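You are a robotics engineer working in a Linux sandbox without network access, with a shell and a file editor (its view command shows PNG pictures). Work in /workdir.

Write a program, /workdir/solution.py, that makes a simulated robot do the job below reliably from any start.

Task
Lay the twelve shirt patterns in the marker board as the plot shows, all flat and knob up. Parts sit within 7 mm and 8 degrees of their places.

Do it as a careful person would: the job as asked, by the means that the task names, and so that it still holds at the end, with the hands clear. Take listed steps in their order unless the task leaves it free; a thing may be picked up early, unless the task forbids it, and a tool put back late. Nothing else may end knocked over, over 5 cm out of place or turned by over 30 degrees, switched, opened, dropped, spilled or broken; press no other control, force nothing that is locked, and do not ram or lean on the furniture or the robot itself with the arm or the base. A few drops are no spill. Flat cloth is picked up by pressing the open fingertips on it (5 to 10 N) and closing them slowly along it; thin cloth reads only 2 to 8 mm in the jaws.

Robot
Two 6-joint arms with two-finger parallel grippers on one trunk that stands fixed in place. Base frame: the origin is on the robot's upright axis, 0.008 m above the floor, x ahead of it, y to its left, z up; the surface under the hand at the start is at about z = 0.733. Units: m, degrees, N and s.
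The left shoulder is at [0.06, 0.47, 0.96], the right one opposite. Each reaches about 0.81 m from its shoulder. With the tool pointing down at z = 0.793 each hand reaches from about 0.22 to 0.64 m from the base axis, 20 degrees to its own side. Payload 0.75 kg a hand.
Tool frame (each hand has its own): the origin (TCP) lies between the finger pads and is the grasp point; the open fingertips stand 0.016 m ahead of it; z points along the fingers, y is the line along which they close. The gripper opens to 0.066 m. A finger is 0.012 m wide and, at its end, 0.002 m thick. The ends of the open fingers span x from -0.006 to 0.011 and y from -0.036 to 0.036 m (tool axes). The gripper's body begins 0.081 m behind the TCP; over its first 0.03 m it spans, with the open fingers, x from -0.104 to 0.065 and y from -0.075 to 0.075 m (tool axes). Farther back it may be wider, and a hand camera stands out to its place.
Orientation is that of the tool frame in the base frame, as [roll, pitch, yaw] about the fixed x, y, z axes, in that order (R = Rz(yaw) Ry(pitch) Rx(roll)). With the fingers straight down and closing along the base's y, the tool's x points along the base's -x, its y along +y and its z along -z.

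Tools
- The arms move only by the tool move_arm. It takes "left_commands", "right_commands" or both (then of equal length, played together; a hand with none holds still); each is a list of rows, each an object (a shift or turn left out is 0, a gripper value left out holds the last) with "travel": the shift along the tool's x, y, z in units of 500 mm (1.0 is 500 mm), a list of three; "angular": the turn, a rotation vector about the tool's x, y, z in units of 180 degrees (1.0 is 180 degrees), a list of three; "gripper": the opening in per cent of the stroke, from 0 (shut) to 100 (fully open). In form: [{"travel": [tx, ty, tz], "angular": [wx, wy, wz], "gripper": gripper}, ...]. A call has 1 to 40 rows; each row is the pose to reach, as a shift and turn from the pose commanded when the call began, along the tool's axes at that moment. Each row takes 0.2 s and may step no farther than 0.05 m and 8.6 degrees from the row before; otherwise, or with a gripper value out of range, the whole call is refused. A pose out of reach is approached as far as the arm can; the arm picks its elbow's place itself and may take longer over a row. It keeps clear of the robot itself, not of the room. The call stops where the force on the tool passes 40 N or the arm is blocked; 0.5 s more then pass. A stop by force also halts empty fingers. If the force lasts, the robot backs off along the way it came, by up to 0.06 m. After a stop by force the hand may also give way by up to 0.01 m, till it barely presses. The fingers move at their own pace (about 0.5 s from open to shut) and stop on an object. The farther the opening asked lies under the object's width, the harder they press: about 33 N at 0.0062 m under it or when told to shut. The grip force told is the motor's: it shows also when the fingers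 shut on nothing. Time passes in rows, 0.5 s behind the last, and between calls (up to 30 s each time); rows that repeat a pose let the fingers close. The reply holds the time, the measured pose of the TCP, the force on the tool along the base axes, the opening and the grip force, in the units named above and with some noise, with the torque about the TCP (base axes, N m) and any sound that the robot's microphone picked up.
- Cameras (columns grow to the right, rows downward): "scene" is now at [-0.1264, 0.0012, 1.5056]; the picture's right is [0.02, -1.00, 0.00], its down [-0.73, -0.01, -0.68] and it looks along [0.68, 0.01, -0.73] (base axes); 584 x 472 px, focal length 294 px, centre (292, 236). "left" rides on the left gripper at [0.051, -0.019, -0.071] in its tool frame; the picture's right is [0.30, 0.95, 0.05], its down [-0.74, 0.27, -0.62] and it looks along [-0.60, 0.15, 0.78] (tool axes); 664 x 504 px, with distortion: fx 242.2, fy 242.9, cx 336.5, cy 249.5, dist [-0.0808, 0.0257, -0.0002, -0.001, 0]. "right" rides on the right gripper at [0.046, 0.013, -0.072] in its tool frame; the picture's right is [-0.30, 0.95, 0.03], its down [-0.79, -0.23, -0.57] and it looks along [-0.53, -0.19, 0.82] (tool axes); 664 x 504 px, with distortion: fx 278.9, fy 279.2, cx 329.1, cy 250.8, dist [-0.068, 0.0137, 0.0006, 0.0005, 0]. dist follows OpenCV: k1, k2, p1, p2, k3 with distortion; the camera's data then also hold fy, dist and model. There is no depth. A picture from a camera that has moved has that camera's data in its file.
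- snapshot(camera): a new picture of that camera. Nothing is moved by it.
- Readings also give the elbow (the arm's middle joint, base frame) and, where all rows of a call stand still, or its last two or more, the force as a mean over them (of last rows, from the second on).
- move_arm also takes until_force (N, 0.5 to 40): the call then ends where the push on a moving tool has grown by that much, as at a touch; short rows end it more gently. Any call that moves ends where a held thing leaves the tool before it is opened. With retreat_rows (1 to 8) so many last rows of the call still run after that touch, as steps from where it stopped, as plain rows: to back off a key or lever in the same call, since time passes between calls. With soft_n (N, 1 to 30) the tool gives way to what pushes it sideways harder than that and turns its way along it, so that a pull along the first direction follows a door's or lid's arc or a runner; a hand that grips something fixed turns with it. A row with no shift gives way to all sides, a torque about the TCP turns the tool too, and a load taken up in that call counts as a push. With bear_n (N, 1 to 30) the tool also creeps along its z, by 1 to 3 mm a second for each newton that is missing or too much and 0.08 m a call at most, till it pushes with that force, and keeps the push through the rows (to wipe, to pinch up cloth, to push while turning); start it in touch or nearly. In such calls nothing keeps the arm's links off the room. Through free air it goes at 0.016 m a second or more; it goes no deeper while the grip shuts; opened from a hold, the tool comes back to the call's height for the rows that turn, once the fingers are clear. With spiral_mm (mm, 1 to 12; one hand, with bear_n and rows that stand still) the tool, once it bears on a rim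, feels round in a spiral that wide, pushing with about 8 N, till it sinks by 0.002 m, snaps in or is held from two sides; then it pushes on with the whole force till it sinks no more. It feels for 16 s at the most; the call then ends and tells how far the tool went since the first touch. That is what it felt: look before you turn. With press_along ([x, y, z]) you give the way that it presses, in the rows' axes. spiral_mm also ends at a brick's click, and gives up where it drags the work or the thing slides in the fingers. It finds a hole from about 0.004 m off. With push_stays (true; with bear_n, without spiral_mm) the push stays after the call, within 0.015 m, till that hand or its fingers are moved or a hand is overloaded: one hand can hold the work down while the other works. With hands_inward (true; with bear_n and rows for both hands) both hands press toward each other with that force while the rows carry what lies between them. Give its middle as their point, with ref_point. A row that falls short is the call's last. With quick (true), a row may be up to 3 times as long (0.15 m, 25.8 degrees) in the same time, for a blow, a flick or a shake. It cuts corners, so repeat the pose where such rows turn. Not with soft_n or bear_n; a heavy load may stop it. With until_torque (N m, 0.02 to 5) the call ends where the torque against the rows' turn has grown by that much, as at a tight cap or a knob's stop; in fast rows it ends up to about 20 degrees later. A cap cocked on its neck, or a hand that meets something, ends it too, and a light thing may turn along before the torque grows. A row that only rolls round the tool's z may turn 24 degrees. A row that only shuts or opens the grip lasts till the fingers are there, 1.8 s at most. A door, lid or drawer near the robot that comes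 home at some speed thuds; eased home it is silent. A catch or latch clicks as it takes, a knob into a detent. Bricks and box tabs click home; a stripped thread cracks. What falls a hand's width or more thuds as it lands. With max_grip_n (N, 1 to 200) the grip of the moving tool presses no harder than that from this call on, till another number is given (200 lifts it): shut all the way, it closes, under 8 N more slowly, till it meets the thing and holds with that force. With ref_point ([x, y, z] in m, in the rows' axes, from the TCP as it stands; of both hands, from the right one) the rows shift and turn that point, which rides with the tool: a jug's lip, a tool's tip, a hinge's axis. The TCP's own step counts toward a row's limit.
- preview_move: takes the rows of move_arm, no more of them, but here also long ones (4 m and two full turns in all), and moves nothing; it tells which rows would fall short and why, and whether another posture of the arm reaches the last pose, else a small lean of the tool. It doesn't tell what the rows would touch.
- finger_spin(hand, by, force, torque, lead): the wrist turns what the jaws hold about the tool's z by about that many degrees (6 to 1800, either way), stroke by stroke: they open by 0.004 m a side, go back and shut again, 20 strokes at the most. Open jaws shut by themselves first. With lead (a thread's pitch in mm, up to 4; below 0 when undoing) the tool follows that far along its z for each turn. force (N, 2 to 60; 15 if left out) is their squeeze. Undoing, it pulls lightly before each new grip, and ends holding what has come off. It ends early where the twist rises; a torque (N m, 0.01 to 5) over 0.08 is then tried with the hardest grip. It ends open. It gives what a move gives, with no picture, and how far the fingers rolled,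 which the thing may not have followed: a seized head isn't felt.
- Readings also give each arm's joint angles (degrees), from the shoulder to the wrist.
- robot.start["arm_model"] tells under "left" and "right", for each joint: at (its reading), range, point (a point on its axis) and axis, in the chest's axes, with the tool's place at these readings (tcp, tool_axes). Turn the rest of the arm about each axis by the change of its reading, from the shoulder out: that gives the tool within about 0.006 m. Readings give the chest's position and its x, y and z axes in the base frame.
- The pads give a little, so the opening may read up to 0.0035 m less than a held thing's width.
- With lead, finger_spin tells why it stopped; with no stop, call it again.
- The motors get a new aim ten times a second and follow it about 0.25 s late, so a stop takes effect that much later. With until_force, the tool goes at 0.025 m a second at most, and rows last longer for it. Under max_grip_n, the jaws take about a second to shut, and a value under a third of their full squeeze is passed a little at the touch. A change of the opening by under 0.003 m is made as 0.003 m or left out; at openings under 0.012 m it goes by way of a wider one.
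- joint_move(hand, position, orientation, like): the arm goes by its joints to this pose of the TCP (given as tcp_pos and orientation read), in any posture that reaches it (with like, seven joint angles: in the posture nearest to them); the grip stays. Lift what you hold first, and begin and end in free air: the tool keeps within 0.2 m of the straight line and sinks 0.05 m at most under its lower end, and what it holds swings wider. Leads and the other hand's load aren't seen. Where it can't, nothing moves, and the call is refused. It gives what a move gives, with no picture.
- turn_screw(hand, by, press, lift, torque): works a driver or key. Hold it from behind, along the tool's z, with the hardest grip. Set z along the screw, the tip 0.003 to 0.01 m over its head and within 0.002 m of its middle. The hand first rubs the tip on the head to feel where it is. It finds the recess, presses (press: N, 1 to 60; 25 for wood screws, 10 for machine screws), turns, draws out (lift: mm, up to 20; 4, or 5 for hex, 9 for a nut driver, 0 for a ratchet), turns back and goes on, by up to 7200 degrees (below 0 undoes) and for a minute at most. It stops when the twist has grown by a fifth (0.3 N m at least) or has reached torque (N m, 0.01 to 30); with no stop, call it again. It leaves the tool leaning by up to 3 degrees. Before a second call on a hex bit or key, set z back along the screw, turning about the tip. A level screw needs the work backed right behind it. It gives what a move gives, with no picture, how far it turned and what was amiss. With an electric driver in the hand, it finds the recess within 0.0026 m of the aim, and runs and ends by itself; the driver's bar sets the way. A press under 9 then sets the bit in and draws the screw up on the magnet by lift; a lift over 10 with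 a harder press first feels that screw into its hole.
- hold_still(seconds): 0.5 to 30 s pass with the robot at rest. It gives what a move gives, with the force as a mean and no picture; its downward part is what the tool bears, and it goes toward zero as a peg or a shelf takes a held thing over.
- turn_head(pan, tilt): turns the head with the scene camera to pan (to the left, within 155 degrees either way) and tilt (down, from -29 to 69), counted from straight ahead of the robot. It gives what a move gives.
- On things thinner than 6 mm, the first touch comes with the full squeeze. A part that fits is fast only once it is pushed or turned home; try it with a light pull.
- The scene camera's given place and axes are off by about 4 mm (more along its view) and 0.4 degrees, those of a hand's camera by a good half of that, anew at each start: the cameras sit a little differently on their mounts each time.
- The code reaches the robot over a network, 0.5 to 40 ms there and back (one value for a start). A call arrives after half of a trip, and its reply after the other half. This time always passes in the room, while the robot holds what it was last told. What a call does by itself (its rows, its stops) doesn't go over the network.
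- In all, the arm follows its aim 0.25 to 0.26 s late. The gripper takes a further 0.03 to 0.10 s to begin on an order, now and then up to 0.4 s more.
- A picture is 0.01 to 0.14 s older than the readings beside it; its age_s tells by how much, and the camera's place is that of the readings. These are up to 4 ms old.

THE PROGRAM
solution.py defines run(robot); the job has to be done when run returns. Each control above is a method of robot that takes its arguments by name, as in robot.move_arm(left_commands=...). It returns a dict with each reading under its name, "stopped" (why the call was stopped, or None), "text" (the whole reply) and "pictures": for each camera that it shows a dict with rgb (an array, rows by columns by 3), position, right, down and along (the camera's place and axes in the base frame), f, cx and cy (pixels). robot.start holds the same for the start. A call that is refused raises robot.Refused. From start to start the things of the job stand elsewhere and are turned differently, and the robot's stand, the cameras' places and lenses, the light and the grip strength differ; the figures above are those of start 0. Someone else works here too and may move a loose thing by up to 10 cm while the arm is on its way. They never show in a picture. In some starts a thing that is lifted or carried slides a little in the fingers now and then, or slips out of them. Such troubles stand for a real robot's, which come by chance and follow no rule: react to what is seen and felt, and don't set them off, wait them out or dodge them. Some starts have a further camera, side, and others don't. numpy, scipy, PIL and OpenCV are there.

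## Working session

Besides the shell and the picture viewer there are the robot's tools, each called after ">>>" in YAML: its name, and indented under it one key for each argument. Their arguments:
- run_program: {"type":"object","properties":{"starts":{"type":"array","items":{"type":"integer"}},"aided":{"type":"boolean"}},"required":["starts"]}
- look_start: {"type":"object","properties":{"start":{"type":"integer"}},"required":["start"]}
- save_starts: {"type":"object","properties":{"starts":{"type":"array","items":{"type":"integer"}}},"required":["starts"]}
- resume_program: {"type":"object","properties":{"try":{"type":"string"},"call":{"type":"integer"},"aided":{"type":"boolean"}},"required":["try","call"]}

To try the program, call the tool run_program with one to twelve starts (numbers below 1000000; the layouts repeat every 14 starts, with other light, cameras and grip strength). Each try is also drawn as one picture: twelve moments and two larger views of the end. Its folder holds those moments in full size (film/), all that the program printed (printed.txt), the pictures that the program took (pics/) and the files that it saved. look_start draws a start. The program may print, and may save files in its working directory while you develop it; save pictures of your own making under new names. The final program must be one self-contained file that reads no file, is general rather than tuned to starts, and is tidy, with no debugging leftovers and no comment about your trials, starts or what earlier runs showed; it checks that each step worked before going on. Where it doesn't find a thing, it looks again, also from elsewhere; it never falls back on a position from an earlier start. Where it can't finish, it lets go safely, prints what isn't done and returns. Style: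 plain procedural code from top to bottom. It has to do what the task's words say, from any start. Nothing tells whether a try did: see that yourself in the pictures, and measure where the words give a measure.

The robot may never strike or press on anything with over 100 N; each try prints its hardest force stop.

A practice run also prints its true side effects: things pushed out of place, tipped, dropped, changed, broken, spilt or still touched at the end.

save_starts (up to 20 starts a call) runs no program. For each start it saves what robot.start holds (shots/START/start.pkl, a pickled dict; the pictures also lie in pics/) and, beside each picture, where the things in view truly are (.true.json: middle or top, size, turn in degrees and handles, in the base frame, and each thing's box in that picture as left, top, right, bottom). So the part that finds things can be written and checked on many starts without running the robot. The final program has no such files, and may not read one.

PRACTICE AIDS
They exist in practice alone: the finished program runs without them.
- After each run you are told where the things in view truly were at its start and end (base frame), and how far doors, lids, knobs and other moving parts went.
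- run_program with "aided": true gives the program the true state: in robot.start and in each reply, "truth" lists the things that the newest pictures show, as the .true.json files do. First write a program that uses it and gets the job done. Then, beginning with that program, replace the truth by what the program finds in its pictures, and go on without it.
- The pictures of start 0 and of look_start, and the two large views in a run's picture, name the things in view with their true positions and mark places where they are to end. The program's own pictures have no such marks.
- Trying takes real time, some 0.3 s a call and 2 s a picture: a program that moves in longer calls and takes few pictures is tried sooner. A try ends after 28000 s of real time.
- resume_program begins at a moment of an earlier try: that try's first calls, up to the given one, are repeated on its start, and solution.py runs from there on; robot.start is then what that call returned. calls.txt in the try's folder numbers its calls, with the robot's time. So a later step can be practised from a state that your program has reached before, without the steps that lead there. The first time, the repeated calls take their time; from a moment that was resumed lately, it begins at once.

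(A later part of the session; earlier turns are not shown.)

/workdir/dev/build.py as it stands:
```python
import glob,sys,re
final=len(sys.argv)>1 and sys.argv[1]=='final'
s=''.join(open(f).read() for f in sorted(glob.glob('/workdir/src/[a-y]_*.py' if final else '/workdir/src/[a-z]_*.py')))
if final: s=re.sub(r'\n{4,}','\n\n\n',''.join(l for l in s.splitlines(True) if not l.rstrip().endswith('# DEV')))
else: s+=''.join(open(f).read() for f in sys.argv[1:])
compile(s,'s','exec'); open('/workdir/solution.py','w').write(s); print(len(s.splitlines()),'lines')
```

>>> run_program:
  starts: [305,306,307,308,309,310,311,312,313,314,315,316]
  aided: true

```text
start 305: the program ran to its end; ended at 832 s after 485 calls; force stops 0; side effects: none; picture: runs/021_start305/film.png
truly, at the start (base frame, m): back pattern middle [0.587, 0.395, 0.74], turned 164.0 degrees; front pattern middle [0.386, 0.328, 0.74], turned 97.0 degrees; front pattern middle [0.345, -0.171, 0.74], turned 104.0 degrees; sleeve pattern middle [0.388, -0.392, 0.74], turned -138.0 degrees; sleeve pattern middle [0.474, -0.158, 0.74], turned 147.0 degrees; yoke pattern middle [0.645, -0.136, 0.74], turned -67.0 degrees; collar pattern middle [0.299, 0.368, 0.74], turned 98.0 degrees; collar stand pattern middle [0.718, -0.355, 0.74], turned -68.0 degrees; cuff pattern middle [0.667, 0.207, 0.74], turned -27.0 degrees; cuff pattern middle [0.473, 0.654, 0.74], turned -117.0 degrees; pocket pattern middle [0.346, 0.468, 0.74], turned -102.0 degrees; pocket pattern middle [0.425, 0.444, 0.74], turned -65.0 degrees
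truly, at the end (base frame, m): back pattern middle [0.416, 0.15, 0.75], turned -88.0 degrees; front pattern middle [0.511, 0.154, 0.75], turned -88.0 degrees; front pattern middle [0.576, 0.154, 0.75], turned 92.0 degrees; sleeve pattern middle [0.485, 0.014, 0.75], turned 92.0 degrees; sleeve pattern middle [0.406, 0.01, 0.75], turned -88.0 degrees; yoke pattern middle [0.542, 0.031, 0.75], turned -88.0 degrees; collar pattern middle [0.565, 0.031, 0.75], turned -87.0 degrees; collar stand pattern middle [0.583, 0.032, 0.75], turned -88.0 degrees; cuff pattern middle [0.602, 0.001, 0.75], turned -88.0 degrees; cuff pattern middle [0.6, 0.052, 0.75], turned 92.0 degrees; pocket pattern middle [0.538, -0.032, 0.75], turned -88.0 degrees; pocket pattern middle [0.571, -0.031, 0.75], turned -88.0 degrees
All twelve patterns lie flat in their places.
calls 485 cpu 53

start 306: the program ran to its end; ended at 877 s after 508 calls; force stops 0; side effects: none; picture: runs/021_start306/film.png
truly, at the start (base frame, m): back pattern middle [0.311, -0.44, 0.741], turned 66.0 degrees; front pattern middle [0.341, 0.31, 0.741], turned -81.0 degrees; front pattern middle [0.269, -0.186, 0.741], turned 92.0 degrees; sleeve pattern middle [0.464, 0.34, 0.741], turned -85.0 degrees; sleeve pattern middle [0.464, -0.208, 0.741], turned -104.0 degrees; yoke pattern middle [0.574, -0.345, 0.741], turned -141.0 degrees; collar pattern middle [0.393, -0.298, 0.741], turned -154.0 degrees; collar stand pattern middle [0.231, 0.523, 0.741], turned 16.0 degrees; cuff pattern middle [0.695, 0.363, 0.741], turned -139.0 degrees; cuff pattern middle [0.429, 0.442, 0.741], turned 175.0 degrees; pocket pattern middle [0.228, 0.402, 0.741], turned 59.0 degrees; pocket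 pattern middle [0.463, 0.576, 0.741], turned 112.0 degrees
truly, at the end (base frame, m): back pattern middle [0.338, 0.104, 0.751], turned -89.0 degrees; front pattern middle [0.429, 0.107, 0.751], turned -89.0 degrees; front pattern middle [0.492, 0.107, 0.751], turned 91.0 degrees; sleeve pattern middle [0.405, -0.026, 0.751], turned 91.0 degrees; sleeve pattern middle [0.327, -0.03, 0.751], turned -89.0 degrees; yoke pattern middle [0.458, -0.014, 0.751], turned -89.0 degrees; collar pattern middle [0.481, -0.011, 0.751], turned -89.0 degrees; collar stand pattern middle [0.498, -0.011, 0.751], turned -89.0 degrees; cuff pattern middle [0.516, -0.042, 0.751], turned -89.0 degrees; cuff pattern middle [0.515, 0.008, 0.751], turned -89.0 degrees; pocket pattern middle [0.488, -0.071, 0.751], turned -89.0 degrees; pocket pattern middle [0.455, -0.072, 0.751], turned -89.0 degrees; overlock thread cone middle [0.472, -0.791, 0.792], turned -89.0 degrees
All twelve patterns lie flat in their places.
calls 508 cpu 57 150 FAILED pocket 1 T F F

start 307: the program ran to its end; ended at 764 s after 499 calls; force stops 0; side effects: none; picture: runs/021_start307/film.png
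truly, at the start (base frame, m): back pattern middle [0.558, 0.294, 0.746], turned -142.0 degrees; front pattern middle [0.242, -0.185, 0.746], turned -94.0 degrees; front pattern middle [0.416, 0.307, 0.746], turned 76.0 degrees; sleeve pattern middle [0.539, -0.272, 0.746], turned 94.0 degrees; sleeve pattern middle [0.412, -0.208, 0.746], turned -71.0 degrees; yoke pattern middle [0.471, -0.451, 0.746], turned -84.0 degrees; collar pattern middle [0.387, -0.395, 0.746], turned 28.0 degrees; collar stand pattern middle [0.243, 0.242, 0.746], turned -75.0 degrees; cuff pattern middle [0.386, 0.495, 0.746], turned 70.0 degrees; cuff pattern middle [0.312, 0.378, 0.746], turned 134.0 degrees; pocket pattern middle [0.496, 0.516, 0.746], turned 44.0 degrees; pocket pattern middle [0.347, 0.426, 0.746], turned 66.0 degrees
truly, at the end (base frame, m): back pattern middle [0.35, 0.121, 0.757], turned -94.0 degrees; front pattern middle [0.445, 0.115, 0.757], turned -94.0 degrees; front pattern middle [0.511, 0.11, 0.757], turned 86.0 degrees; sleeve pattern middle [0.406, -0.019, 0.757], turned 88.0 degrees; sleeve pattern middle [0.324, -0.018, 0.757], turned -93.0 degrees; yoke pattern middle [0.465, -0.013, 0.757], turned -94.0 degrees; collar pattern middle [0.488, -0.013, 0.757], turned -94.0 degrees; collar stand pattern middle [0.505, -0.014, 0.757], turned -94.0 degrees; cuff pattern middle [0.523, -0.049, 0.757], turned -94.0 degrees; cuff pattern middle [0.526, 0.006, 0.757], turned -93.0 degrees; pocket pattern middle [0.458, -0.075, 0.757], turned -94.0 degrees; pocket pattern middle [0.49, -0.076, 0.757], turned -94.0 degrees; overlock thread cone middle [0.411, -0.786, 0.791], turned -94.0 degrees; cone dish middle [0.317, -0.781, 0.745], turned -94.0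 degrees
All twelve patterns lie flat in their places.
calls 499 cpu 51

start 308: the program ran to its end; ended at 683 s after 428 calls; force stops 0; side effects: none; picture: runs/021_start308/film.png
truly, at the start (base frame, m): back pattern middle [0.524, 0.354, 0.742], turned -51.0 degrees; front pattern middle [0.236, -0.344, 0.742], turned -92.0 degrees; front pattern middle [0.57, -0.176, 0.742], turned -123.0 degrees; sleeve pattern middle [0.367, 0.337, 0.742], turned 97.0 degrees; sleeve pattern middle [0.35, -0.142, 0.742], turned 122.0 degrees; yoke pattern middle [0.274, 0.138, 0.742], turned -94.0 degrees; collar pattern middle [0.436, -0.407, 0.742], turned 104.0 degrees; collar stand pattern middle [0.494, -0.37, 0.742], turned -68.0 degrees; cuff pattern middle [0.627, 0.483, 0.742], turned -100.0 degrees; cuff pattern middle [0.276, 0.374, 0.742], turned 92.0 degrees; pocket pattern middle [0.425, 0.436, 0.742], turned 65.0 degrees; pocket pattern middle [0.301, 0.467, 0.742], turned -178.0 degrees
truly, at the end (base frame, m): back pattern middle [0.376, 0.124, 0.751], turned -95.0 degrees; front pattern middle [0.465, 0.117, 0.751], turned -95.0 degrees; front pattern middle [0.526, 0.109, 0.751], turned 85.0 degrees; sleeve pattern middle [0.425, -0.01, 0.751], turned 85.0 degrees; sleeve pattern middle [0.35, -0.006, 0.751], turned -94.0 degrees; yoke pattern middle [0.48, -0.001, 0.751], turned -95.0 degrees; collar pattern middle [0.501, -0.004, 0.751], turned -95.0 degrees; collar stand pattern middle [0.517, -0.005, 0.751], turned -95.0 degrees; cuff pattern middle [0.534, -0.037, 0.751], turned -94.0 degrees; cuff pattern middle [0.537, 0.013, 0.751], turned -95.0 degrees; pocket pattern middle [0.501, -0.063, 0.751],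 turned -95.0 degrees; pocket pattern middle [0.47, -0.061, 0.751], turned -95.0 degrees; overlock thread cone middle [0.413, -0.78, 0.791], turned -95.0 degrees; cone dish middle [0.32, -0.773, 0.742], turned -95.0 degrees
All twelve patterns lie flat in their places.
calls 428 cpu 48

start 309: the program ran to its end; ended at 1020 s after 583 calls; force stops 0; side effects: none; picture: runs/021_start309/film.png
truly, at the start (base frame, m): back pattern middle [0.49, 0.303, 0.742], turned 95.0 degrees; front pattern middle [0.361, -0.322, 0.742], turned 126.0 degrees; front pattern middle [0.303, 0.197, 0.742], turned 70.0 degrees; sleeve pattern middle [0.598, -0.271, 0.742], turned -103.0 degrees; sleeve pattern middle [0.485, -0.238, 0.742], turned -69.0 degrees; yoke pattern middle [0.522, -0.477, 0.742], turned 38.0 degrees; collar pattern middle [0.345, 0.323, 0.742], turned -4.0 degrees; collar stand pattern middle [0.777, -0.437, 0.742], turned 177.0 degrees; cuff pattern middle [0.37, 0.451, 0.742], turned 154.0 degrees; cuff pattern middle [0.456, 0.432, 0.742], turned 124.0 degrees; pocket pattern middle [0.292, 0.367, 0.742], turned 88.0 degrees; pocket pattern middle [0.305, -0.028, 0.742], turned 66.0 degrees
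truly, at the end (base frame, m): back pattern middle [0.404, 0.016, 0.751], turned -83.0 degrees; front pattern middle [0.492, 0.027, 0.751], turned -83.0 degrees; front pattern middle [0.552, 0.034, 0.751], turned 97.0 degrees; sleeve pattern middle [0.479, -0.104, 0.751], turned 97.0 degrees; sleeve pattern middle [0.406, -0.114, 0.751], turned -83.0 degrees; yoke pattern middle [0.532, -0.083, 0.751], turned -83.0 degrees; collar pattern middle [0.552, -0.081, 0.751], turned -83.0 degrees; collar stand pattern middle [0.567, -0.078, 0.751], turned -82.0 degrees; cuff pattern middle [0.582, -0.056, 0.751], turned 97.0 degrees; cuff pattern middle [0.588, -0.104, 0.751], turned 99.0 degrees; pocket pattern middle [0.534, -0.14, 0.751], turned -83.0 degrees; pocket pattern middle [0.566, -0.138, 0.751], turned -82.0 degrees
All twelve patterns lie flat in their places.
calls 583 cpu 62

start 310: the program ran to its end; ended at 878 s after 531 calls; force stops 0; side effects: none; picture: runs/021_start310/film.png
truly, at the start (base frame, m): back pattern middle [0.592, -0.238, 0.745], turned 21.0 degrees; front pattern middle [0.325, -0.309, 0.745], turned -55.0 degrees; front pattern middle [0.316, 0.176, 0.745], turned 13.0 degrees; sleeve pattern middle [0.481, 0.294, 0.745], turned 22.0 degrees; sleeve pattern middle [0.46, -0.291, 0.745], turned -92.0 degrees; yoke pattern middle [0.222, 0.307, 0.745], turned 73.0 degrees; collar pattern middle [0.48, -0.4, 0.745], turned -151.0 degrees; collar stand pattern middle [0.751, -0.263, 0.745], turned 166.0 degrees; cuff pattern middle [0.2, 0.395, 0.745], turned 5.0 degrees; cuff pattern middle [0.422, 0.385, 0.745], turned 128.0 degrees; pocket pattern middle [0.251, 0.457, 0.745], turned 89.0 degrees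; pocket pattern middle [0.562, 0.372, 0.745], turned -51.0 degrees
truly, at the end (base frame, m): back pattern middle [0.371, 0.034, 0.755], turned -82.0 degrees; front pattern middle [0.459, 0.048, 0.755], turned -82.0 degrees; front pattern middle [0.518, 0.054, 0.755], turned 98.0 degrees; sleeve pattern middle [0.375, -0.097, 0.755], turned -82.0 degrees; sleeve pattern middle [0.448, -0.084, 0.755], turned 98.0 degrees; yoke pattern middle [0.501, -0.063, 0.755], turned -82.0 degrees; collar pattern middle [0.521, -0.06, 0.755], turned -82.0 degrees; collar stand pattern middle [0.537, -0.057, 0.755], turned -82.0 degrees; cuff pattern middle [0.559, -0.085, 0.755], turned 98.0 degrees; cuff pattern middle [0.552, -0.036, 0.755], turned -82.0 degrees; pocket pattern middle [0.503, -0.122, 0.755], turned -82.0 degrees; pocket pattern middle [0.534, -0.117, 0.755], turned -82.0 degrees
All twelve patterns lie flat in their places.
calls 531 cpu 58

start 311: the program ran to its end; ended at 673 s after 429 calls; force stops 0; side effects: none; picture: runs/021_start311/film.png
truly, at the start (base frame, m): back pattern middle [0.538, 0.431, 0.744], turned -163.0 degrees; front pattern middle [0.445, -0.177, 0.744], turned -98.0 degrees; front pattern middle [0.32, -0.191, 0.744], turned 103.0 degrees; sleeve pattern middle [0.327, 0.472, 0.744], turned 143.0 degrees; sleeve pattern middle [0.565, -0.345, 0.744], turned 36.0 degrees; yoke pattern middle [0.26, 0.282, 0.744], turned 109.0 degrees; collar pattern middle [0.412, -0.342, 0.744], turned 88.0 degrees; collar stand pattern middle [0.373, -0.367, 0.744], turned 94.0 degrees; cuff pattern middle [0.654, 0.493, 0.744], turned -100.0 degrees; cuff pattern middle [0.608, 0.193, 0.744], turned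 -96.0 degrees; pocket pattern middle [0.532, 0.307, 0.744], turned -93.0 degrees; pocket pattern middle [0.313, 0.285, 0.744], turned 18.0 degrees; marker plot middle [0.771, 0.002, 0.87], turned -85.0 degrees
truly, at the end (base frame, m): back pattern middle [0.363, 0.147, 0.754], turned -87.0 degrees; front pattern middle [0.461, 0.152, 0.754], turned -87.0 degrees; front pattern middle [0.527, 0.154, 0.754], turned 93.0 degrees; sleeve pattern middle [0.437, 0.009, 0.754], turned 93.0 degrees; sleeve pattern middle [0.353, 0.002, 0.754], turned -87.0 degrees; yoke pattern middle [0.494, 0.026, 0.754], turned -87.0 degrees; collar pattern middle [0.517, 0.028, 0.754], turned -86.0 degrees; collar stand pattern middle [0.535, 0.028, 0.754], turned -87.0 degrees; cuff pattern middle [0.554, 0.049, 0.754], turned -87.0 degrees; cuff pattern middle [0.557, -0.005, 0.754], turned -87.0 degrees; pocket pattern middle [0.493, -0.039, 0.754], turned -87.0 degrees; pocket pattern middle [0.527, -0.036, 0.754], turned -87.0 degrees; cone dish middle [0.433, -0.754, 0.742], turned -87.0 degrees; overlock thread cone middle [0.527, -0.749, 0.791], turned -87.0 degrees
All twelve patterns lie flat in their places.
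calls 429 cpu 49

start 312: the program ran to its end; ended at 1002 s after 609 calls; force stops 0; side effects: none; picture: runs/021_start312/film.png
truly, at the start (base frame, m): back pattern middle [0.683, 0.271, 0.743], turned 125.0 degrees; front pattern middle [0.557, -0.24, 0.743], turned -53.0 degrees; front pattern middle [0.518, 0.28, 0.743], turned 52.0 degrees; sleeve pattern middle [0.291, -0.235, 0.743], turned 88.0 degrees; sleeve pattern middle [0.41, -0.243, 0.743], turned -97.0 degrees; yoke pattern middle [0.384, -0.354, 0.743], turned 37.0 degrees; collar pattern middle [0.254, -0.409, 0.743], turned 61.0 degrees; collar stand pattern middle [0.323, 0.165, 0.743], turned 102.0 degrees; cuff pattern middle [0.575, 0.404, 0.743], turned -12.0 degrees; cuff pattern middle [0.373, 0.375, 0.743], turned -86.0 degrees; pocket pattern middle [0.37, 0.291, 0.743], turned -55.0 degrees; pocket pattern middle [0.416, 0.433, 0.743], turned -107.0 degrees
truly, at the end (base frame, m): back pattern middle [0.43, 0.089, 0.752], turned -102.0 degrees; front pattern middle [0.518, 0.071, 0.752], turned -101.0 degrees; front pattern middle [0.577, 0.058, 0.752], turned 78.0 degrees; sleeve pattern middle [0.388, -0.036, 0.752], turned -102.0 degrees; sleeve pattern middle [0.463, -0.05, 0.752], turned 78.0 degrees; yoke pattern middle [0.518, -0.048, 0.752], turned -102.0 degrees; collar pattern middle [0.541, -0.053, 0.752], turned -102.0 degrees; collar stand pattern middle [0.557, -0.056, 0.752], turned -102.0 degrees; cuff pattern middle [0.567, -0.089, 0.752], turned -102.0 degrees; cuff pattern middle [0.577, -0.041, 0.752], turned -102.0 degrees; pocket pattern middle [0.501, -0.105, 0.752], turned -102.0 degrees; pocket pattern middle [0.532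, -0.112, 0.752], turned -104.0 degrees; overlock thread cone middle [0.357, -0.811, 0.788], turned -102.0 degrees
All twelve patterns lie flat in their places.
calls 609 cpu 60 51 FAILED cuff 2 F F F

start 313: the program ran to its end; ended at 838 s after 510 calls; force stops 0; side effects: none; picture: runs/021_start313/film.png
truly, at the start (base frame, m): back pattern middle [0.48, 0.337, 0.746], turned 115.0 degrees; front pattern middle [0.581, -0.323, 0.746], turned 78.0 degrees; front pattern middle [0.298, 0.14, 0.746], turned 10.0 degrees; sleeve pattern middle [0.318, -0.296, 0.746], turned 91.0 degrees; sleeve pattern middle [0.438, -0.404, 0.746], turned -96.0 degrees; yoke pattern middle [0.593, -0.467, 0.746], turned -21.0 degrees; collar pattern middle [0.261, 0.024, 0.746], turned 85.0 degrees; collar stand pattern middle [0.471, -0.573, 0.746], turned 89.0 degrees; cuff pattern middle [0.565, 0.124, 0.746], turned -103.0 degrees; cuff pattern middle [0.708, 0.196, 0.746], turned 131.0 degrees; pocket pattern middle [0.494, 0.183, 0.746], turned -116.0 degrees; pocket pattern middle [0.293, 0.287, 0.746], turned 8.0 degrees
truly, at the end (base frame, m): back pattern middle [0.377, -0.017, 0.756], turned -88.0 degrees; front pattern middle [0.468, -0.014, 0.756], turned -89.0 degrees; front pattern middle [0.529, -0.013, 0.756], turned 92.0 degrees; sleeve pattern middle [0.368, -0.151, 0.756], turned -88.0 degrees; sleeve pattern middle [0.444, -0.148, 0.756], turned 92.0 degrees; yoke pattern middle [0.499, -0.133, 0.756], turned -89.0 degrees; collar pattern middle [0.522, -0.13, 0.756], turned -88.0 degrees; collar stand pattern middle [0.538, -0.13, 0.756], turned -88.0 degrees; cuff pattern middle [0.554, -0.111, 0.756], turned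 92.0 degrees; cuff pattern middle [0.556, -0.162, 0.756], turned -88.0 degrees; pocket pattern middle [0.494, -0.191, 0.756], turned -88.0 degrees; pocket pattern middle [0.528, -0.191, 0.756], turned -88.0 degrees
All twelve patterns lie flat in their places.
calls 510 cpu 59 70 FAILED cuff 2 F F F

start 314: the program ran to its end; ended at 902 s after 555 calls; force stops 0; side effects: none; picture: runs/021_start314/film.png
truly, at the start (base frame, m): back pattern middle [0.55, 0.304, 0.747], turned -78.0 degrees; front pattern middle [0.49, 0.477, 0.747], turned -1.0 degrees; front pattern middle [0.365, -0.309, 0.747], turned 97.0 degrees; sleeve pattern middle [0.638, -0.412, 0.747], turned -122.0 degrees; sleeve pattern middle [0.527, -0.243, 0.747], turned -68.0 degrees; yoke pattern middle [0.681, -0.214, 0.747], turned -18.0 degrees; collar pattern middle [0.424, 0.246, 0.747], turned -180.0 degrees; collar stand pattern middle [0.443, -0.417, 0.747], turned -172.0 degrees; cuff pattern middle [0.323, 0.139, 0.747], turned -68.0 degrees; cuff pattern middle [0.609, 0.519, 0.747], turned 125.0 degrees; pocket pattern middle [0.541, 0.184, 0.747], turned 28.0 degrees; pocket pattern middle [0.689, 0.308, 0.747], turned -17.0 degrees
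truly, at the end (base frame, m): back pattern middle [0.436, 0.074, 0.757], turned -90.0 degrees; front pattern middle [0.529, 0.072, 0.757], turned -91.0 degrees; front pattern middle [0.592, 0.072, 0.757], turned 90.0 degrees; sleeve pattern middle [0.42, -0.061, 0.757], turned -91.0 degrees; sleeve pattern middle [0.498, -0.062, 0.757], turned 90.0 degrees; yoke pattern middle [0.554, -0.048, 0.757], turned -91.0 degrees; collar pattern middle [0.576, -0.048, 0.757], turned -90.0 degrees; collar stand pattern middle [0.592, -0.049, 0.757], turned -90.0 degrees; cuff pattern middle [0.611, -0.079, 0.757], turned -91.0 degrees; cuff pattern middle [0.611, -0.029, 0.757], turned -90.0 degrees; pocket pattern middle [0.548, -0.11, 0.757], turned -91.0 degrees; pocket pattern middle [0.582, -0.111, 0.757], turned -90.0 degrees
All twelve patterns lie flat in their places.
calls 555 cpu 59

start 315: the program ran to its end; ended at 893 s after 548 calls; force stops 0; side effects: none; picture: runs/021_start315/film.png
truly, at the start (base frame, m): back pattern middle [0.706, -0.186, 0.741], turned 2.0 degrees; front pattern middle [0.575, 0.394, 0.741], turned -165.0 degrees; front pattern middle [0.376, 0.321, 0.741], turned 80.0 degrees; sleeve pattern middle [0.333, -0.204, 0.741], turned 82.0 degrees; sleeve pattern middle [0.459, -0.132, 0.741], turned 3.0 degrees; yoke pattern middle [0.295, 0.325, 0.741], turned -130.0 degrees; collar pattern middle [0.317, -0.424, 0.741], turned 75.0 degrees; collar stand pattern middle [0.632, -0.322, 0.741], turned 113.0 degrees; cuff pattern middle [0.469, 0.47, 0.741], turned -30.0 degrees; cuff pattern middle [0.618, 0.272, 0.741], turned 161.0 degrees; pocket pattern middle [0.318, 0.493, 0.741], turned 108.0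 degrees; pocket pattern middle [0.64, 0.503, 0.741], turned -123.0 degrees
truly, at the end (base frame, m): back pattern middle [0.389, 0.141, 0.752], turned -91.0 degrees; front pattern middle [0.485, 0.14, 0.752], turned -91.0 degrees; front pattern middle [0.552, 0.137, 0.752], turned 88.0 degrees; sleeve pattern middle [0.452, 0.001, 0.752], turned 89.0 degrees; sleeve pattern middle [0.37, -0.001, 0.752], turned -92.0 degrees; yoke pattern middle [0.511, 0.013, 0.752], turned -91.0 degrees; collar pattern middle [0.534, 0.012, 0.752], turned -92.0 degrees; collar stand pattern middle [0.55, 0.01, 0.752], turned -91.0 degrees; cuff pattern middle [0.569, -0.023, 0.752], turned 88.0 degrees; cuff pattern middle [0.571, 0.032, 0.752], turned 89.0 degrees; pocket pattern middle [0.502, -0.052, 0.752], turned -92.0 degrees; pocket pattern middle [0.537, -0.053, 0.752], turned -92.0 degrees; overlock thread cone middle [0.483, -0.763, 0.786], turned -92.0 degrees; cone dish middle [0.389, -0.762, 0.74], turned -92.0 degrees
The right front slipped out of the fingers.
All twelve patterns lie flat in their places.
calls 548 cpu 56 366 STOP stopped in row 6 (left hand): the held thing left the tool; the commanded pose is now the measured one; 366 FAILED right front T T F

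start 316: the program ran to its end; ended at 919 s after 556 calls; force stops 0; side effects: none; picture: runs/021_start316/film.png
truly, at the start (base frame, m): back pattern middle [0.67, 0.438, 0.747], turned 107.0 degrees; front pattern middle [0.401, 0.224, 0.747], turned -145.0 degrees; front pattern middle [0.369, -0.357, 0.747], turned -108.0 degrees; sleeve pattern middle [0.557, -0.27, 0.747], turned -56.0 degrees; sleeve pattern middle [0.25, -0.285, 0.747], turned 67.0 degrees; yoke pattern middle [0.263, 0.303, 0.747], turned 162.0 degrees; collar pattern middle [0.554, -0.39, 0.747], turned 142.0 degrees; collar stand pattern middle [0.404, -0.467, 0.747], turned -20.0 degrees; cuff pattern middle [0.502, 0.416, 0.747], turned -37.0 degrees; cuff pattern middle [0.39, 0.313, 0.747], turned -78.0 degrees; pocket pattern middle [0.574, 0.21, 0.747], turned -89.0 degrees; pocket pattern middle [0.32, 0.472, 0.747], turned -75.0 degrees
truly, at the end (base frame, m): back pattern middle [0.368, 0.064, 0.757], turned -93.0 degrees; front pattern middle [0.457, 0.059, 0.757], turned -93.0 degrees; front pattern middle [0.519, 0.056, 0.757], turned 87.0 degrees; sleeve pattern middle [0.423, -0.071, 0.757], turned 87.0 degrees; sleeve pattern middle [0.346, -0.068, 0.757], turned -93.0 degrees; yoke pattern middle [0.479, -0.059, 0.757], turned -93.0 degrees; collar pattern middle [0.499, -0.059, 0.757], turned -93.0 degrees; collar stand pattern middle [0.517, -0.061, 0.757], turned -93.0 degrees; cuff pattern middle [0.535, -0.045, 0.757], turned -93.0 degrees; cuff pattern middle [0.533, -0.093, 0.757], turned 87.0 degrees; pocket pattern middle [0.503, -0.121, 0.757], turned -93.0 degrees; pocket pattern middle [0.47, -0.118, 0.757], turned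 -93.0 degrees
The right front slipped out of the fingers.
All twelve patterns lie flat in their places.
calls 556 cpu 61 75 FAILED cuff 1 F F F; 393 STOP stopped in row 6 (right hand): the held thing left the tool; the commanded pose is now the measured one; 393 FAILED right front T T F
```

```bash
cd /workdir/dev; python3 hs.py 021 | tail -60; python3 build.py final; cd ..; wc -l solution.py; awk 'length>120' solution.py | head; grep -nE 'DEV|note\(|check\(|TRACE|FITS|FINDS|PLOTS|open\(' solution.py | head
```

```text
start305 setup 32 57 board 0.93/0.98 fing 6 6 plot 0.83 plans 14 ex 0 rounds 1 [] off 3.4 2.3 settle 1.2 laid 12
start306 setup 32 62 board 0.99/0.99 fing 6 6 plot 0.78 plans 16 ex 0 rounds 1 [] off 3.9 0.8 settle 1.0 laid 13
start307 setup 32 50 board 0.99/0.99 fing 6 6 plot 0.89 plans 14 ex 0 rounds 1 [] off 4.3 1.1 settle 1.4 laid 12
start308 setup 32 35 board 0.94/0.98 fing 6 6 plot 0.82 plans 14 ex 0 rounds 1 [] off 3.1 1.5 settle 0.8 laid 12
start309 setup 32 82 board 0.93/1.00 fing 6 6 plot 0.82 plans 17 ex 0 rounds 1 [] off 2.8 1.9 settle 1.3 laid 12
start310 setup 32 49 board 0.94/0.99 fing 6 6 plot 0.89 plans 18 ex 0 rounds 1 [] off 2.9 0.8 settle 0.9 laid 12
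start311 setup 32 32 board 0.98/0.99 fing 6 6 plot 0.85 plans 14 ex 0 rounds 1 [] off 3.8 0.6 settle 0.9 laid 12
start312 setup 32 46 board 0.93/0.99 fing 6 6 plot 0.72 plans 19 ex 1 rounds 1 [] off 3.6 2.4 settle 1.4 laid 12
start313 setup 32 45 board 0.98/0.97 fing 6 6 plot 0.68 plans 17 ex 1 rounds 1 [] off 3.9 1.8 settle 1.0 laid 12
start314 setup 32 54 board 0.95/0.99 fing 6 6 plot 0.85 plans 18 ex 0 rounds 1 [] off 3.0 0.8 settle 1.0 laid 12
start315 setup 32 43 board 0.96/0.99 fing 6 6 plot 0.77 plans 16 ex 1 rounds 1 [] off 4.7 0.5 settle 1.4 laid 12
start316 setup 32 50 board 0.97/0.99 fing 6 6 plot 0.80 plans 17 ex 2 rounds 1 [] off 4.9 1.1 settle 1.4 laid 12
1505 lines
1505 solution.py
```

```bash
cd /workdir; sed -n 1,420p solution.py
```

```text
"""Lays the twelve shirt patterns in the marker board as the plot shows.

The arms' readings are too coarse for gaps of 2 mm. So one Kalman filter holds the errors of the arms
and cameras together with the poses of the board and the patterns, and every picture corrects it by
the outlines that it shows. Lengths are in m and angles in radians; a pose is a 4 x 4 matrix.
"""
import cv2
import numpy as np
from scipy import ndimage
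from scipy.spatial.transform import Rotation

MM = 0.001
DEG = np.pi / 180
SIDES = {'left': 1, 'right': -1}


def mirrored(half, flip):
    """A symmetric outline from one half of it."""
    other = [(x * flip[0], y * flip[1]) for x, y in half[::-1]]
    return half + [corner for corner in other if corner not in half]


# The parts at nominal size: each plate's outline, counter-clockwise, and the place of its knob, in mm.
FRONT = [(0, 0), (132, 0), (135, 10), (141, 17), (150, 19), (144, 50), (122, 49), (112, 53), (108, 63),
         (58, 61), (6, 63), (0, 38)]
DRAWINGS = {
    'back': (mirrored([(150, 48), (126, 48), (115, 52), (110, 60), (58, 58), (6, 60), (0, 28)], (1, -1)), (72, 0)),
    'left front': (FRONT, (70, 30)),
    'right front': ([(x, -y) for x, y in FRONT[::-1]], (70, -30)),
    'sleeve': (mirrored([(122, 0), (120, 8), (113, 19), (101, 32), (96, 44), (0, 28)], (1, -1)), (60, 0)),
    'yoke': (mirrored([(46, 0), (46, 15), (19, 24), (13, 17), (0, 15)], (-1, 1)), (0, 7.5)),
    'collar': (mirrored([(37, 0), (44, 17), (20, 15)], (-1, 1)), (-18, 7.5)),
    'collar stand': (mirrored([(46, 0), (46, 8), (43, 12), (38, 14)], (-1, 1)), (20, 7)),
    'cuff': (mirrored([(25, 0), (25, 20)], (-1, 1)), (0, 10)),
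    'pocket': (mirrored([(0, 0), (13.5, 6), (13.5, 30)], (-1, 1)), (0, 16)),
}
KIND = {kind + number: kind for kind in DRAWINGS
        for number in ((' 1', ' 2') if kind in ('sleeve', 'cuff', 'pocket') else ('',))}
OUTLINE = {name: np.subtract(*DRAWINGS[kind]) * MM for name, kind in KIND.items()}
SMALL = {name for name in KIND if np.ptp(OUTLINE[name][:, 1]) < 40 * MM}
PLATE, KNOB_TOP, KNOB_RADIUS = 4 * MM, 20 * MM, 5.5 * MM

# The board: half of its floor, and the heights above the table of floor, inner wall and frame.
SQUARE = np.array([(-1, -1), (1, -1), (1, 1), (-1, 1)])
BOARD_HALF = np.array([139, 127]) * MM
FLOOR, WALL_TOP, FRAME_TOP, FRAME_WIDTH = 10 * MM, 14.2 * MM, 16.1 * MM, 14 * MM

# Cross-sections of a finger in the tool frame: z, x from and to, y from and to (outward of the opening).
FINGER = np.array([(15.15, -1.7, 8.2, -0.3, 1.3), (-10, -10.3, 12.5, 2, 12.1), (-22, -14, 14, 2, 20),
                   (-30, -15, 15, 2, 33), (-45, -17, 20, 2, 36), (-75, -20, 22, 3, 36)]) * MM

# Hue (degrees), saturation and brightness (the table's is 1), each from and to.
COLOURS = {
    'back': (30, 75, 0.35, 1, 0.4, 9), 'left front': (-30, 16, 0.3, 1, 0.3, 9),
    'right front': (4, 38, 0.46, 1, 0.4, 9), 'sleeve': (95, 168, 0.18, 1, 0.25, 9),
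    'yoke': (0, 360, 0, 0.22, 0.5, 9), 'collar': (240, 300, 0.2, 1, 0.3, 9),
    'collar stand': (-55, 12, 0.13, 0.58, 0.35, 9), 'cuff': (158, 206, 0.3, 1, 0.22, 9),
    'pocket': (190, 230, 0.25, 1, 0.55, 9), 'floor': (200, 250, 0.17, 1, 0.15, 0.85),
    'wood': (10, 60, 0.17, 0.6, 0.4, 9), 'brass': (22, 75, 0.28, 1, 0.25, 9), 'finger': (0, 360, 0, 1, 0, 0.6),
}
GREY = 150  # pictures are balanced so that the table has this value


# ---------------------------------------------------------------- geometry and kinematics

ARM = {'left': {}, 'right': {}}
JOINTS = [0, 1, 3, 4, 5, 6]


def frame(shift=(0, 0, 0), turn=(0, 0, 0)):
    """The pose, or stack of poses, with that origin and rotation vector."""
    shift, turn = np.broadcast_arrays(np.asarray(shift, float), np.asarray(turn, float))
    pose = np.tile(np.eye(4), shift.shape[:-1] + (1, 1))
    pose[..., :3, :3] = Rotation.from_rotvec(turn.reshape(-1, 3).copy()).as_matrix().reshape(turn.shape + (3,))
    pose[..., :3, 3] = shift
    return pose


def turned(yaw, shift=(0, 0, 0)):
    return frame(shift, np.multiply.outer(yaw, [0, 0, 1]))


def raised(pose, height):
    return frame((0, 0, height)) @ pose


def yaw_of(pose):
    return np.arctan2(pose[..., 1, 0] - pose[..., 0, 1], pose[..., 0, 0] + pose[..., 1, 1])


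def turn_of(pose):
    return Rotation.from_matrix(pose[:3, :3]).as_rotvec()


def wrapped(angle):
    return (angle + np.pi) % (2 * np.pi) - np.pi


def length(vectors):
    return np.linalg.norm(vectors, axis=-1)


def apply(pose, points):
    return points @ np.swapaxes(pose[..., :3, :3], -1, -2) + pose[..., None, :3, 3]


def at_height(points, z):
    return np.concatenate([points, np.full(points.shape[:-1] + (1,), z)], -1)


def grid(xs, ys):
    return np.stack(np.meshgrid(xs, ys), -1)


def table_grid(spacing):
    """Points over all of the table that the arms can reach."""
    return grid(np.arange(0.12, 0.86, spacing), np.arange(-0.74, 0.74, spacing))


def along(corners, spacing):
    """Points spread over the sides of a closed outline, and the direction of the side at each."""
    sides = np.roll(corners, -1, 0) - corners
    counts = np.ceil(length(sides) / spacing).astype(int)
    side = np.repeat(np.arange(len(corners)), counts)
    share = np.concatenate([(np.arange(count) + 0.5) / count for count in counts])
    return corners[side] + share[:, None] * sides[side], sides[side] / length(sides[side])[:, None]


def joint_frames(arm, angles):
    """How each link has moved from where it is with all joints at zero."""
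    frames = [np.eye(4)]
    for axis, point, angle in zip(arm['axes'], arm['points'], np.moveaxis(angles, -1, 0)):
        joint = frame(point, np.multiply.outer(angle, axis))
        joint[..., :3, 3] -= joint[..., :3, :3] @ point
        frames.append(frames[-1] @ joint)
    return frames[1:]


def forward(hand, angles):
    return joint_frames(ARM[hand], angles)[-1] @ ARM[hand]['tool']


def inverse(hand, pose):
    """Joint angles for a tool pose, elbow up. Beyond reach the arm comes out straight."""
    arm = ARM[hand]
    shoulder, elbow, wrist = arm['points'][[1, 2, 4]]
    upper, fore = length(elbow - shoulder), length(wrist - elbow)
    crank = np.arctan2(*(elbow - shoulder)[[0, 2]])
    hand_frame = pose @ np.linalg.inv(arm['tool'])
    x, y, z = np.moveaxis(apply(hand_frame, wrist[None])[..., 0, :] - shoulder, -1, 0)
    bend = np.arccos(np.clip((x * x + y * y + z * z - upper ** 2 - fore ** 2) / (2 * upper * fore), -1, 1))
    heading = np.arctan2(y, x)
    slope = np.arctan2(np.hypot(x, y), z) - np.arctan2(fore * np.sin(bend), upper + fore * np.cos(bend))
    rest = frame(turn=np.multiply.outer(-slope - bend, [0, 1, 0])) @ turned(-heading) @ hand_frame
    angles = [heading, slope - crank, bend + crank, np.arctan2(rest[..., 1, 2], rest[..., 0, 2]),
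              np.arccos(np.clip(rest[..., 2, 2], -1, 1)), np.arctan2(rest[..., 2, 1], -rest[..., 2, 0])]
    return np.stack(angles, -1) * arm['axes'].sum(1)


def gravity_torque(hand, angles):
    """What the weight of upper arm, forearm and gripper puts on each joint, in N m."""
    arm = ARM[hand]
    links = np.array(joint_frames(arm, angles))
    points = apply(links, arm['points'][:, None])[:, 0]
    axes = np.einsum('jab,jb->ja', links[:, :3, :3], arm['axes'])
    gripper = (links[-1] @ arm['tool'] @ [-0.01, 0, -0.11, 1])[:3]
    torque = np.zeros(6)
    for mass, centre, count in (0.8, points[1:3].mean(0), 2), (0.7, points[[2, 4]].mean(0), 4), (0.9, gripper, 6):
        torque[:count] += np.sum(np.cross(centre - points, [0, 0, -9.81 * mass]) * axes, 1)[:count]
    return torque


def read_pose(reply, hand):
    turn = Rotation.from_euler('xyz', reply[hand + '_orientation'], degrees=True).as_rotvec()
    return frame(reply[hand + '_tcp_pos'], turn)


def picture_pose(picture):
    axes = np.transpose([picture['right'], picture['down'], picture['along']])
    return frame(picture['position'], turn_of(axes))


def note_readings(reply):
    for hand, arm in ARM.items():
        arm['angles'] = inverse(hand, read_pose(reply, hand))
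        arm['width'] = reply[hand + '_width']


def load_arms(start):
    """Takes the arm models back to zero angles, where each arm lies in a plane with its axes along the base's."""
    for hand, arm in ARM.items():
        model, chest = start['arm_model'][hand], np.array(start['chest position'])
        axes = np.array(model['axis'])[JOINTS]
        arm.update(axes=axes / length(axes)[:, None], points=np.array(model['point'])[JOINTS] + chest)
        links = np.array(joint_frames(arm, -np.radians(model['at'])[JOINTS]))
        points = apply(links, arm['points'][:, None])[:, 0]
        tool = links[-1] @ frame(model['tcp'] + chest, turn_of(np.transpose(model['tool_axes'])))
        tool[:3, :3] = np.round(tool[:3, :3])
        points[:, 1] = tool[1, 3] = points[1, 1]
        points[3:, 0] = tool[0, 3] = points[2, 0]
        arm.update(axes=np.round(np.einsum('jab,jb->ja', links[:, :3, :3], arm['axes'])), points=points, tool=tool,
                   mount=np.linalg.inv(read_pose(start, hand)) @ picture_pose(start['pictures'][hand]),
                   last_look=np.zeros(6), extra_lag=np.zeros((2, 6)), command=read_pose(start, hand), adrift=True)
    note_readings(start)


# ---------------------------------------------------------------- the estimate

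# Its blocks, with their first uncertainty. A joint's reading is off by an offset, by a share of its angle
# and by bending under load; "stray" is what these leave unexplained near the present posture.
FIRST_DOUBT = {'table': [0.02], 'size': [0.05], 'edge bias': [0.3, 0.5, 0.2, 0.5],
               'scene camera': [0.005, 0.005, 0.01] + [0.6 * DEG] * 3}
for side in SIDES:
    FIRST_DOUBT[side + ' offset'] = np.array([1, 1, 1.5, 3, 3, 3]) * DEG
    FIRST_DOUBT[side + ' gain'] = [0.008] * 6
    FIRST_DOUBT[side + ' flex'] = np.array([0, 0.1, 0.15, 0.4, 0.4, 0]) * DEG
    FIRST_DOUBT[side + ' stray'] = [0.7 * MM] * 3 + [0.2 * DEG] * 3
    FIRST_DOUBT[side + ' camera'] = [0.002, 0.002, 0.004] + [0.2 * DEG] * 3
for body in ['board', *KIND]:
    FIRST_DOUBT[body] = [0.01, 0.01, 0, 0, 0, 3 * DEG]
ENDS = np.cumsum([len(sigma) for sigma in FIRST_DOUBT.values()])
BLOCK = {name: slice(end - len(sigma), end) for (name, sigma), end in zip(FIRST_DOUBT.items(), ENDS)}
MEAN = np.zeros(ENDS[-1])
COVARIANCE = np.diag(np.concatenate(list(FIRST_DOUBT.values())) ** 2)
FOUND = set()   # the patterns whose whereabouts are known
ASLANT = set()  # those that aren't known to lie flat
HELD = {}       # pattern: (hand, its knob's frame in the tool's when it was gripped, with y across the pads)


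def doubt(shift, yaw, height=0, tilt=0):
    """The uncertainty of a body's pose, from mm and degrees."""
    return np.array([shift * MM, shift * MM, height * MM, tilt * DEG, tilt * DEG, yaw * DEG])


def slack(shift, yaw, height, tilt):
    """The same for a held pattern: the pads keep its knob from moving or tilting toward them."""
    return doubt(shift, yaw, height, tilt) * [1, 0.3, 1, 0.3, 1, 1]


def loosen(name, sigma, keep=1.0):
    """Makes a block less certain, and keeps only that share of what was known of it."""
    block = BLOCK[name]
    MEAN[block] *= keep
    COVARIANCE[block, :] *= keep
    COVARIANCE[:, block] *= keep
    COVARIANCE[block, block] += np.diag(np.square(sigma))


def restart(name, mean, sigma):
    loosen(name, sigma, keep=0)
    MEAN[BLOCK[name]] = mean


def size(state=MEAN):
    return 1 + state[..., BLOCK['size'].start]


def table(state=MEAN):
    return 0.733 + state[..., BLOCK['table'].start]


def block_frame(name, state):
    values = state[..., BLOCK[name]]
    return frame(values[..., :3], values[..., 3:] * [1, 1, 0]) @ turned(values[..., 5])


def joint_error(hand, angles, state=MEAN):
    return (state[..., BLOCK[hand + ' offset']] + state[..., BLOCK[hand + ' gain']] * angles
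            + state[..., BLOCK[hand + ' flex']] * gravity_torque(hand, angles))


def tool_pose(hand, state=MEAN):
    """Where the tool truly is."""
    angles = ARM[hand]['angles']
    return forward(hand, angles + joint_error(hand, angles, state)) @ block_frame(hand + ' stray', state)


def body_pose(name, state=MEAN):
    """A pattern's origin lies under its knob, the board's on the table; x is the plot's right, y its top."""
    if name in ARM:
        return tool_pose(name, state)
    pose = block_frame(name, state)
    if name in HELD:
        hand, grip = HELD[name]
        return tool_pose(hand, state) @ grip @ pose
    pose[..., 2, 3] = table(state) + size(state) * pose[..., 2, 3]
    return pose


def set_pose(name, pose, sigma):
    yaw = yaw_of(pose)
    restart(name, [*pose[:2, 3], (pose[2, 3] - table()) / size(), *turn_of(pose @ turned(-yaw))[:2], yaw], sigma)


def lose(name):
    FOUND.discard(name)
    ASLANT.add(name)


def note_grip(name, hand):
    seat = np.linalg.inv(tool_pose(hand)) @ body_pose(name)
    seat[1, 3] = 0
    yaw = np.arctan2(*seat[1, :2])
    seat = seat @ turned(-yaw) @ frame(turn=(np.arcsin(seat[1, 2]), 0, 0))
    HELD[name] = hand, seat
    restart(name, [0, 0, 0, 0, 0, yaw], slack(1.5, 3, 0.7, 2))


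def camera_pose(shot, state=MEAN):
    camera = shot['camera']
    given = tool_pose(camera, state) @ ARM[camera]['mount'] if camera in ARM else picture_pose(shot)
    return given @ block_frame(camera + ' camera', state)


def body_to_camera(shot, name, state=MEAN):
    """Takes points of a body's nominal drawing to the camera's frame."""
    view = np.linalg.inv(camera_pose(shot, state)) @ body_pose(name, state)
    if name not in ARM:
        view[..., :3, :3] *= np.asarray(size(state))[..., None, None]
    return view


# ---------------------------------------------------------------- fitting outlines to pictures

WHITE = {}  # camera: the table's colour in its pictures
RING = KNOB_RADIUS * turned(np.arange(18) * 20 * DEG)[:, :2, 0]
KNOB = np.vstack([at_height(RING, PLATE), at_height(RING, KNOB_TOP)])


def project(shot, points):
    """The pixels of points in the camera's frame."""
    k1, k2, p1, p2 = shot.get('dist', np.zeros(4))[:4]
    x, y = np.moveaxis(points[..., :2] / np.maximum(points[..., 2:], MM), -1, 0)
    r2 = np.minimum(x * x + y * y, 4)
    radial = 1 + k1 * r2 + k2 * r2 * r2
    u = shot['f'] * (x * radial + 2 * p1 * x * y + p2 * (r2 + 2 * x * x))
    v = shot.get('fy', shot['f']) * (y * radial + 2 * p2 * x * y + p1 * (r2 + 2 * y * y))
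    return np.stack([u + shot['cx'] - 0.5, v + shot['cy'] - 0.5], -1).clip(-9000, 9000)


def sample(image, pixels):
    """The image's values at a table of pixels; zero outside of it."""
    return cv2.remap(image, pixels.astype(np.float32), None, cv2.INTER_LINEAR)


def has_colour(rgb, colour):
    hue, saturation, value = np.moveaxis(cv2.cvtColor(rgb, cv2.COLOR_RGB2HSV), -1, 0)
    first, last, palest, deepest, darkest, brightest = COLOURS[colour]
    return (((hue - first) % 360 <= last - first) & (palest <= saturation) & (saturation <= deepest)
            & (darkest * GREY < value) & (value < brightest * GREY))


def seen_at(shot, points):
    """What the picture shows at a table of points in the room, and which of them are in view."""
    seen = apply(np.linalg.inv(camera_pose(shot)), points)
    pixels = project(shot, seen)
    return sample(shot['rgb'], pixels), (sample(shot['open'], pixels) > 0.99) & (seen[..., 2] > 0.02)


def finger_sections(width, sign):
    return np.array([[(x, sign * (width / 2 + y), z) for x, y in ((x0, y0), (x1, y0), (x1, y1), (x0, y1))]
                     for z, x0, x1, y0, y1 in FINGER])


def blot(mask, pixels, margin, hull=True):
    polygon = pixels.reshape(-1, 2).round().astype(np.int32)
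    polygon = cv2.convexHull(polygon) if hull else polygon
    cv2.fillPoly(mask, [polygon], 0)
    cv2.polylines(mask, [polygon], True, 0, 2 * margin)


def open_view(shot, width):
    """Marks what the fingers don't hide at that opening."""
    mask = np.pad(np.ones(np.subtract(shot['rgb'].shape[:2], 10), np.float32), 5)
    for sign in (1, -1) if shot['camera'] in ARM else ():
        pixels = project(shot, apply(body_to_camera(shot, shot['camera']), finger_sections(width, sign)))
        for index in range(len(FINGER) - 1):
            blot(mask, pixels[index:index + 2], 5 if index else 3)
    return mask


def take_picture(robot, camera):
    shot = dict(robot.snapshot(camera=camera)['pictures'][camera], camera=camera)
    shot['rgb'] = np.asarray(shot['rgb'], np.float32)
    arm = ARM.get(camera, {})
    if arm:
        arm['angles'] = inverse(camera, picture_pose(shot) @ np.linalg.inv(arm['mount']))
        keep = np.exp(-0.01 - length(arm['angles'] - arm['last_look']) / 0.7)
        loosen(camera + ' stray', np.sqrt(1 - keep ** 2) * np.array(FIRST_DOUBT[camera + ' stray']), keep)
        arm.update(last_look=arm['angles'], shot=shot)
    shot['open'] = open_view(shot, arm.get('width'))
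    if camera not in WHITE:
        rgb, in_view = seen_at(shot, at_height(table_grid(0.01), table()))
        rgb = rgb[in_view]
        WHITE[camera] = np.median(rgb[rgb.min(1) >= np.percentile(rgb.min(1), 40)], 0)
    shot['rgb'] = shot['rgb'] * (GREY / WHITE[camera])
    return shot


def clear_views(shot, name):
    """Marks where no finger, knob or pattern is in the way: of that body's faces, and of its knob."""
    masks = np.stack([shot['open'], shot['open']])
    if name in ARM:
        return np.ones_like(masks)
    to_camera = np.linalg.inv(camera_pose(shot))
    for other in (FOUND | {name}) & set(KIND):
        view = to_camera @ body_pose(other)
        for mask in masks[:1 if other == name else 2] if view[2, 3] > 0.04 else ():
            blot(mask, project(shot, apply(view, size() * KNOB)), 3)
            if name == 'board' or (other in HELD and other != name):
                rim = along(OUTLINE[other], 4 * MM)[0]
                for z in 0, PLATE:
                    blot(mask, project(shot, apply(view, size() * at_height(rim, z))), 4, hull=False)
    return masks


def visible_rims(shot, name, view):
    """A body's outlines as seen from the camera, with the body to their left. Each is a tuple: points, their
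    directions, the height of the side face that shows beside them, points of the face within, and its colour."""
    eye = np.linalg.inv(view)[:3, 3]
```

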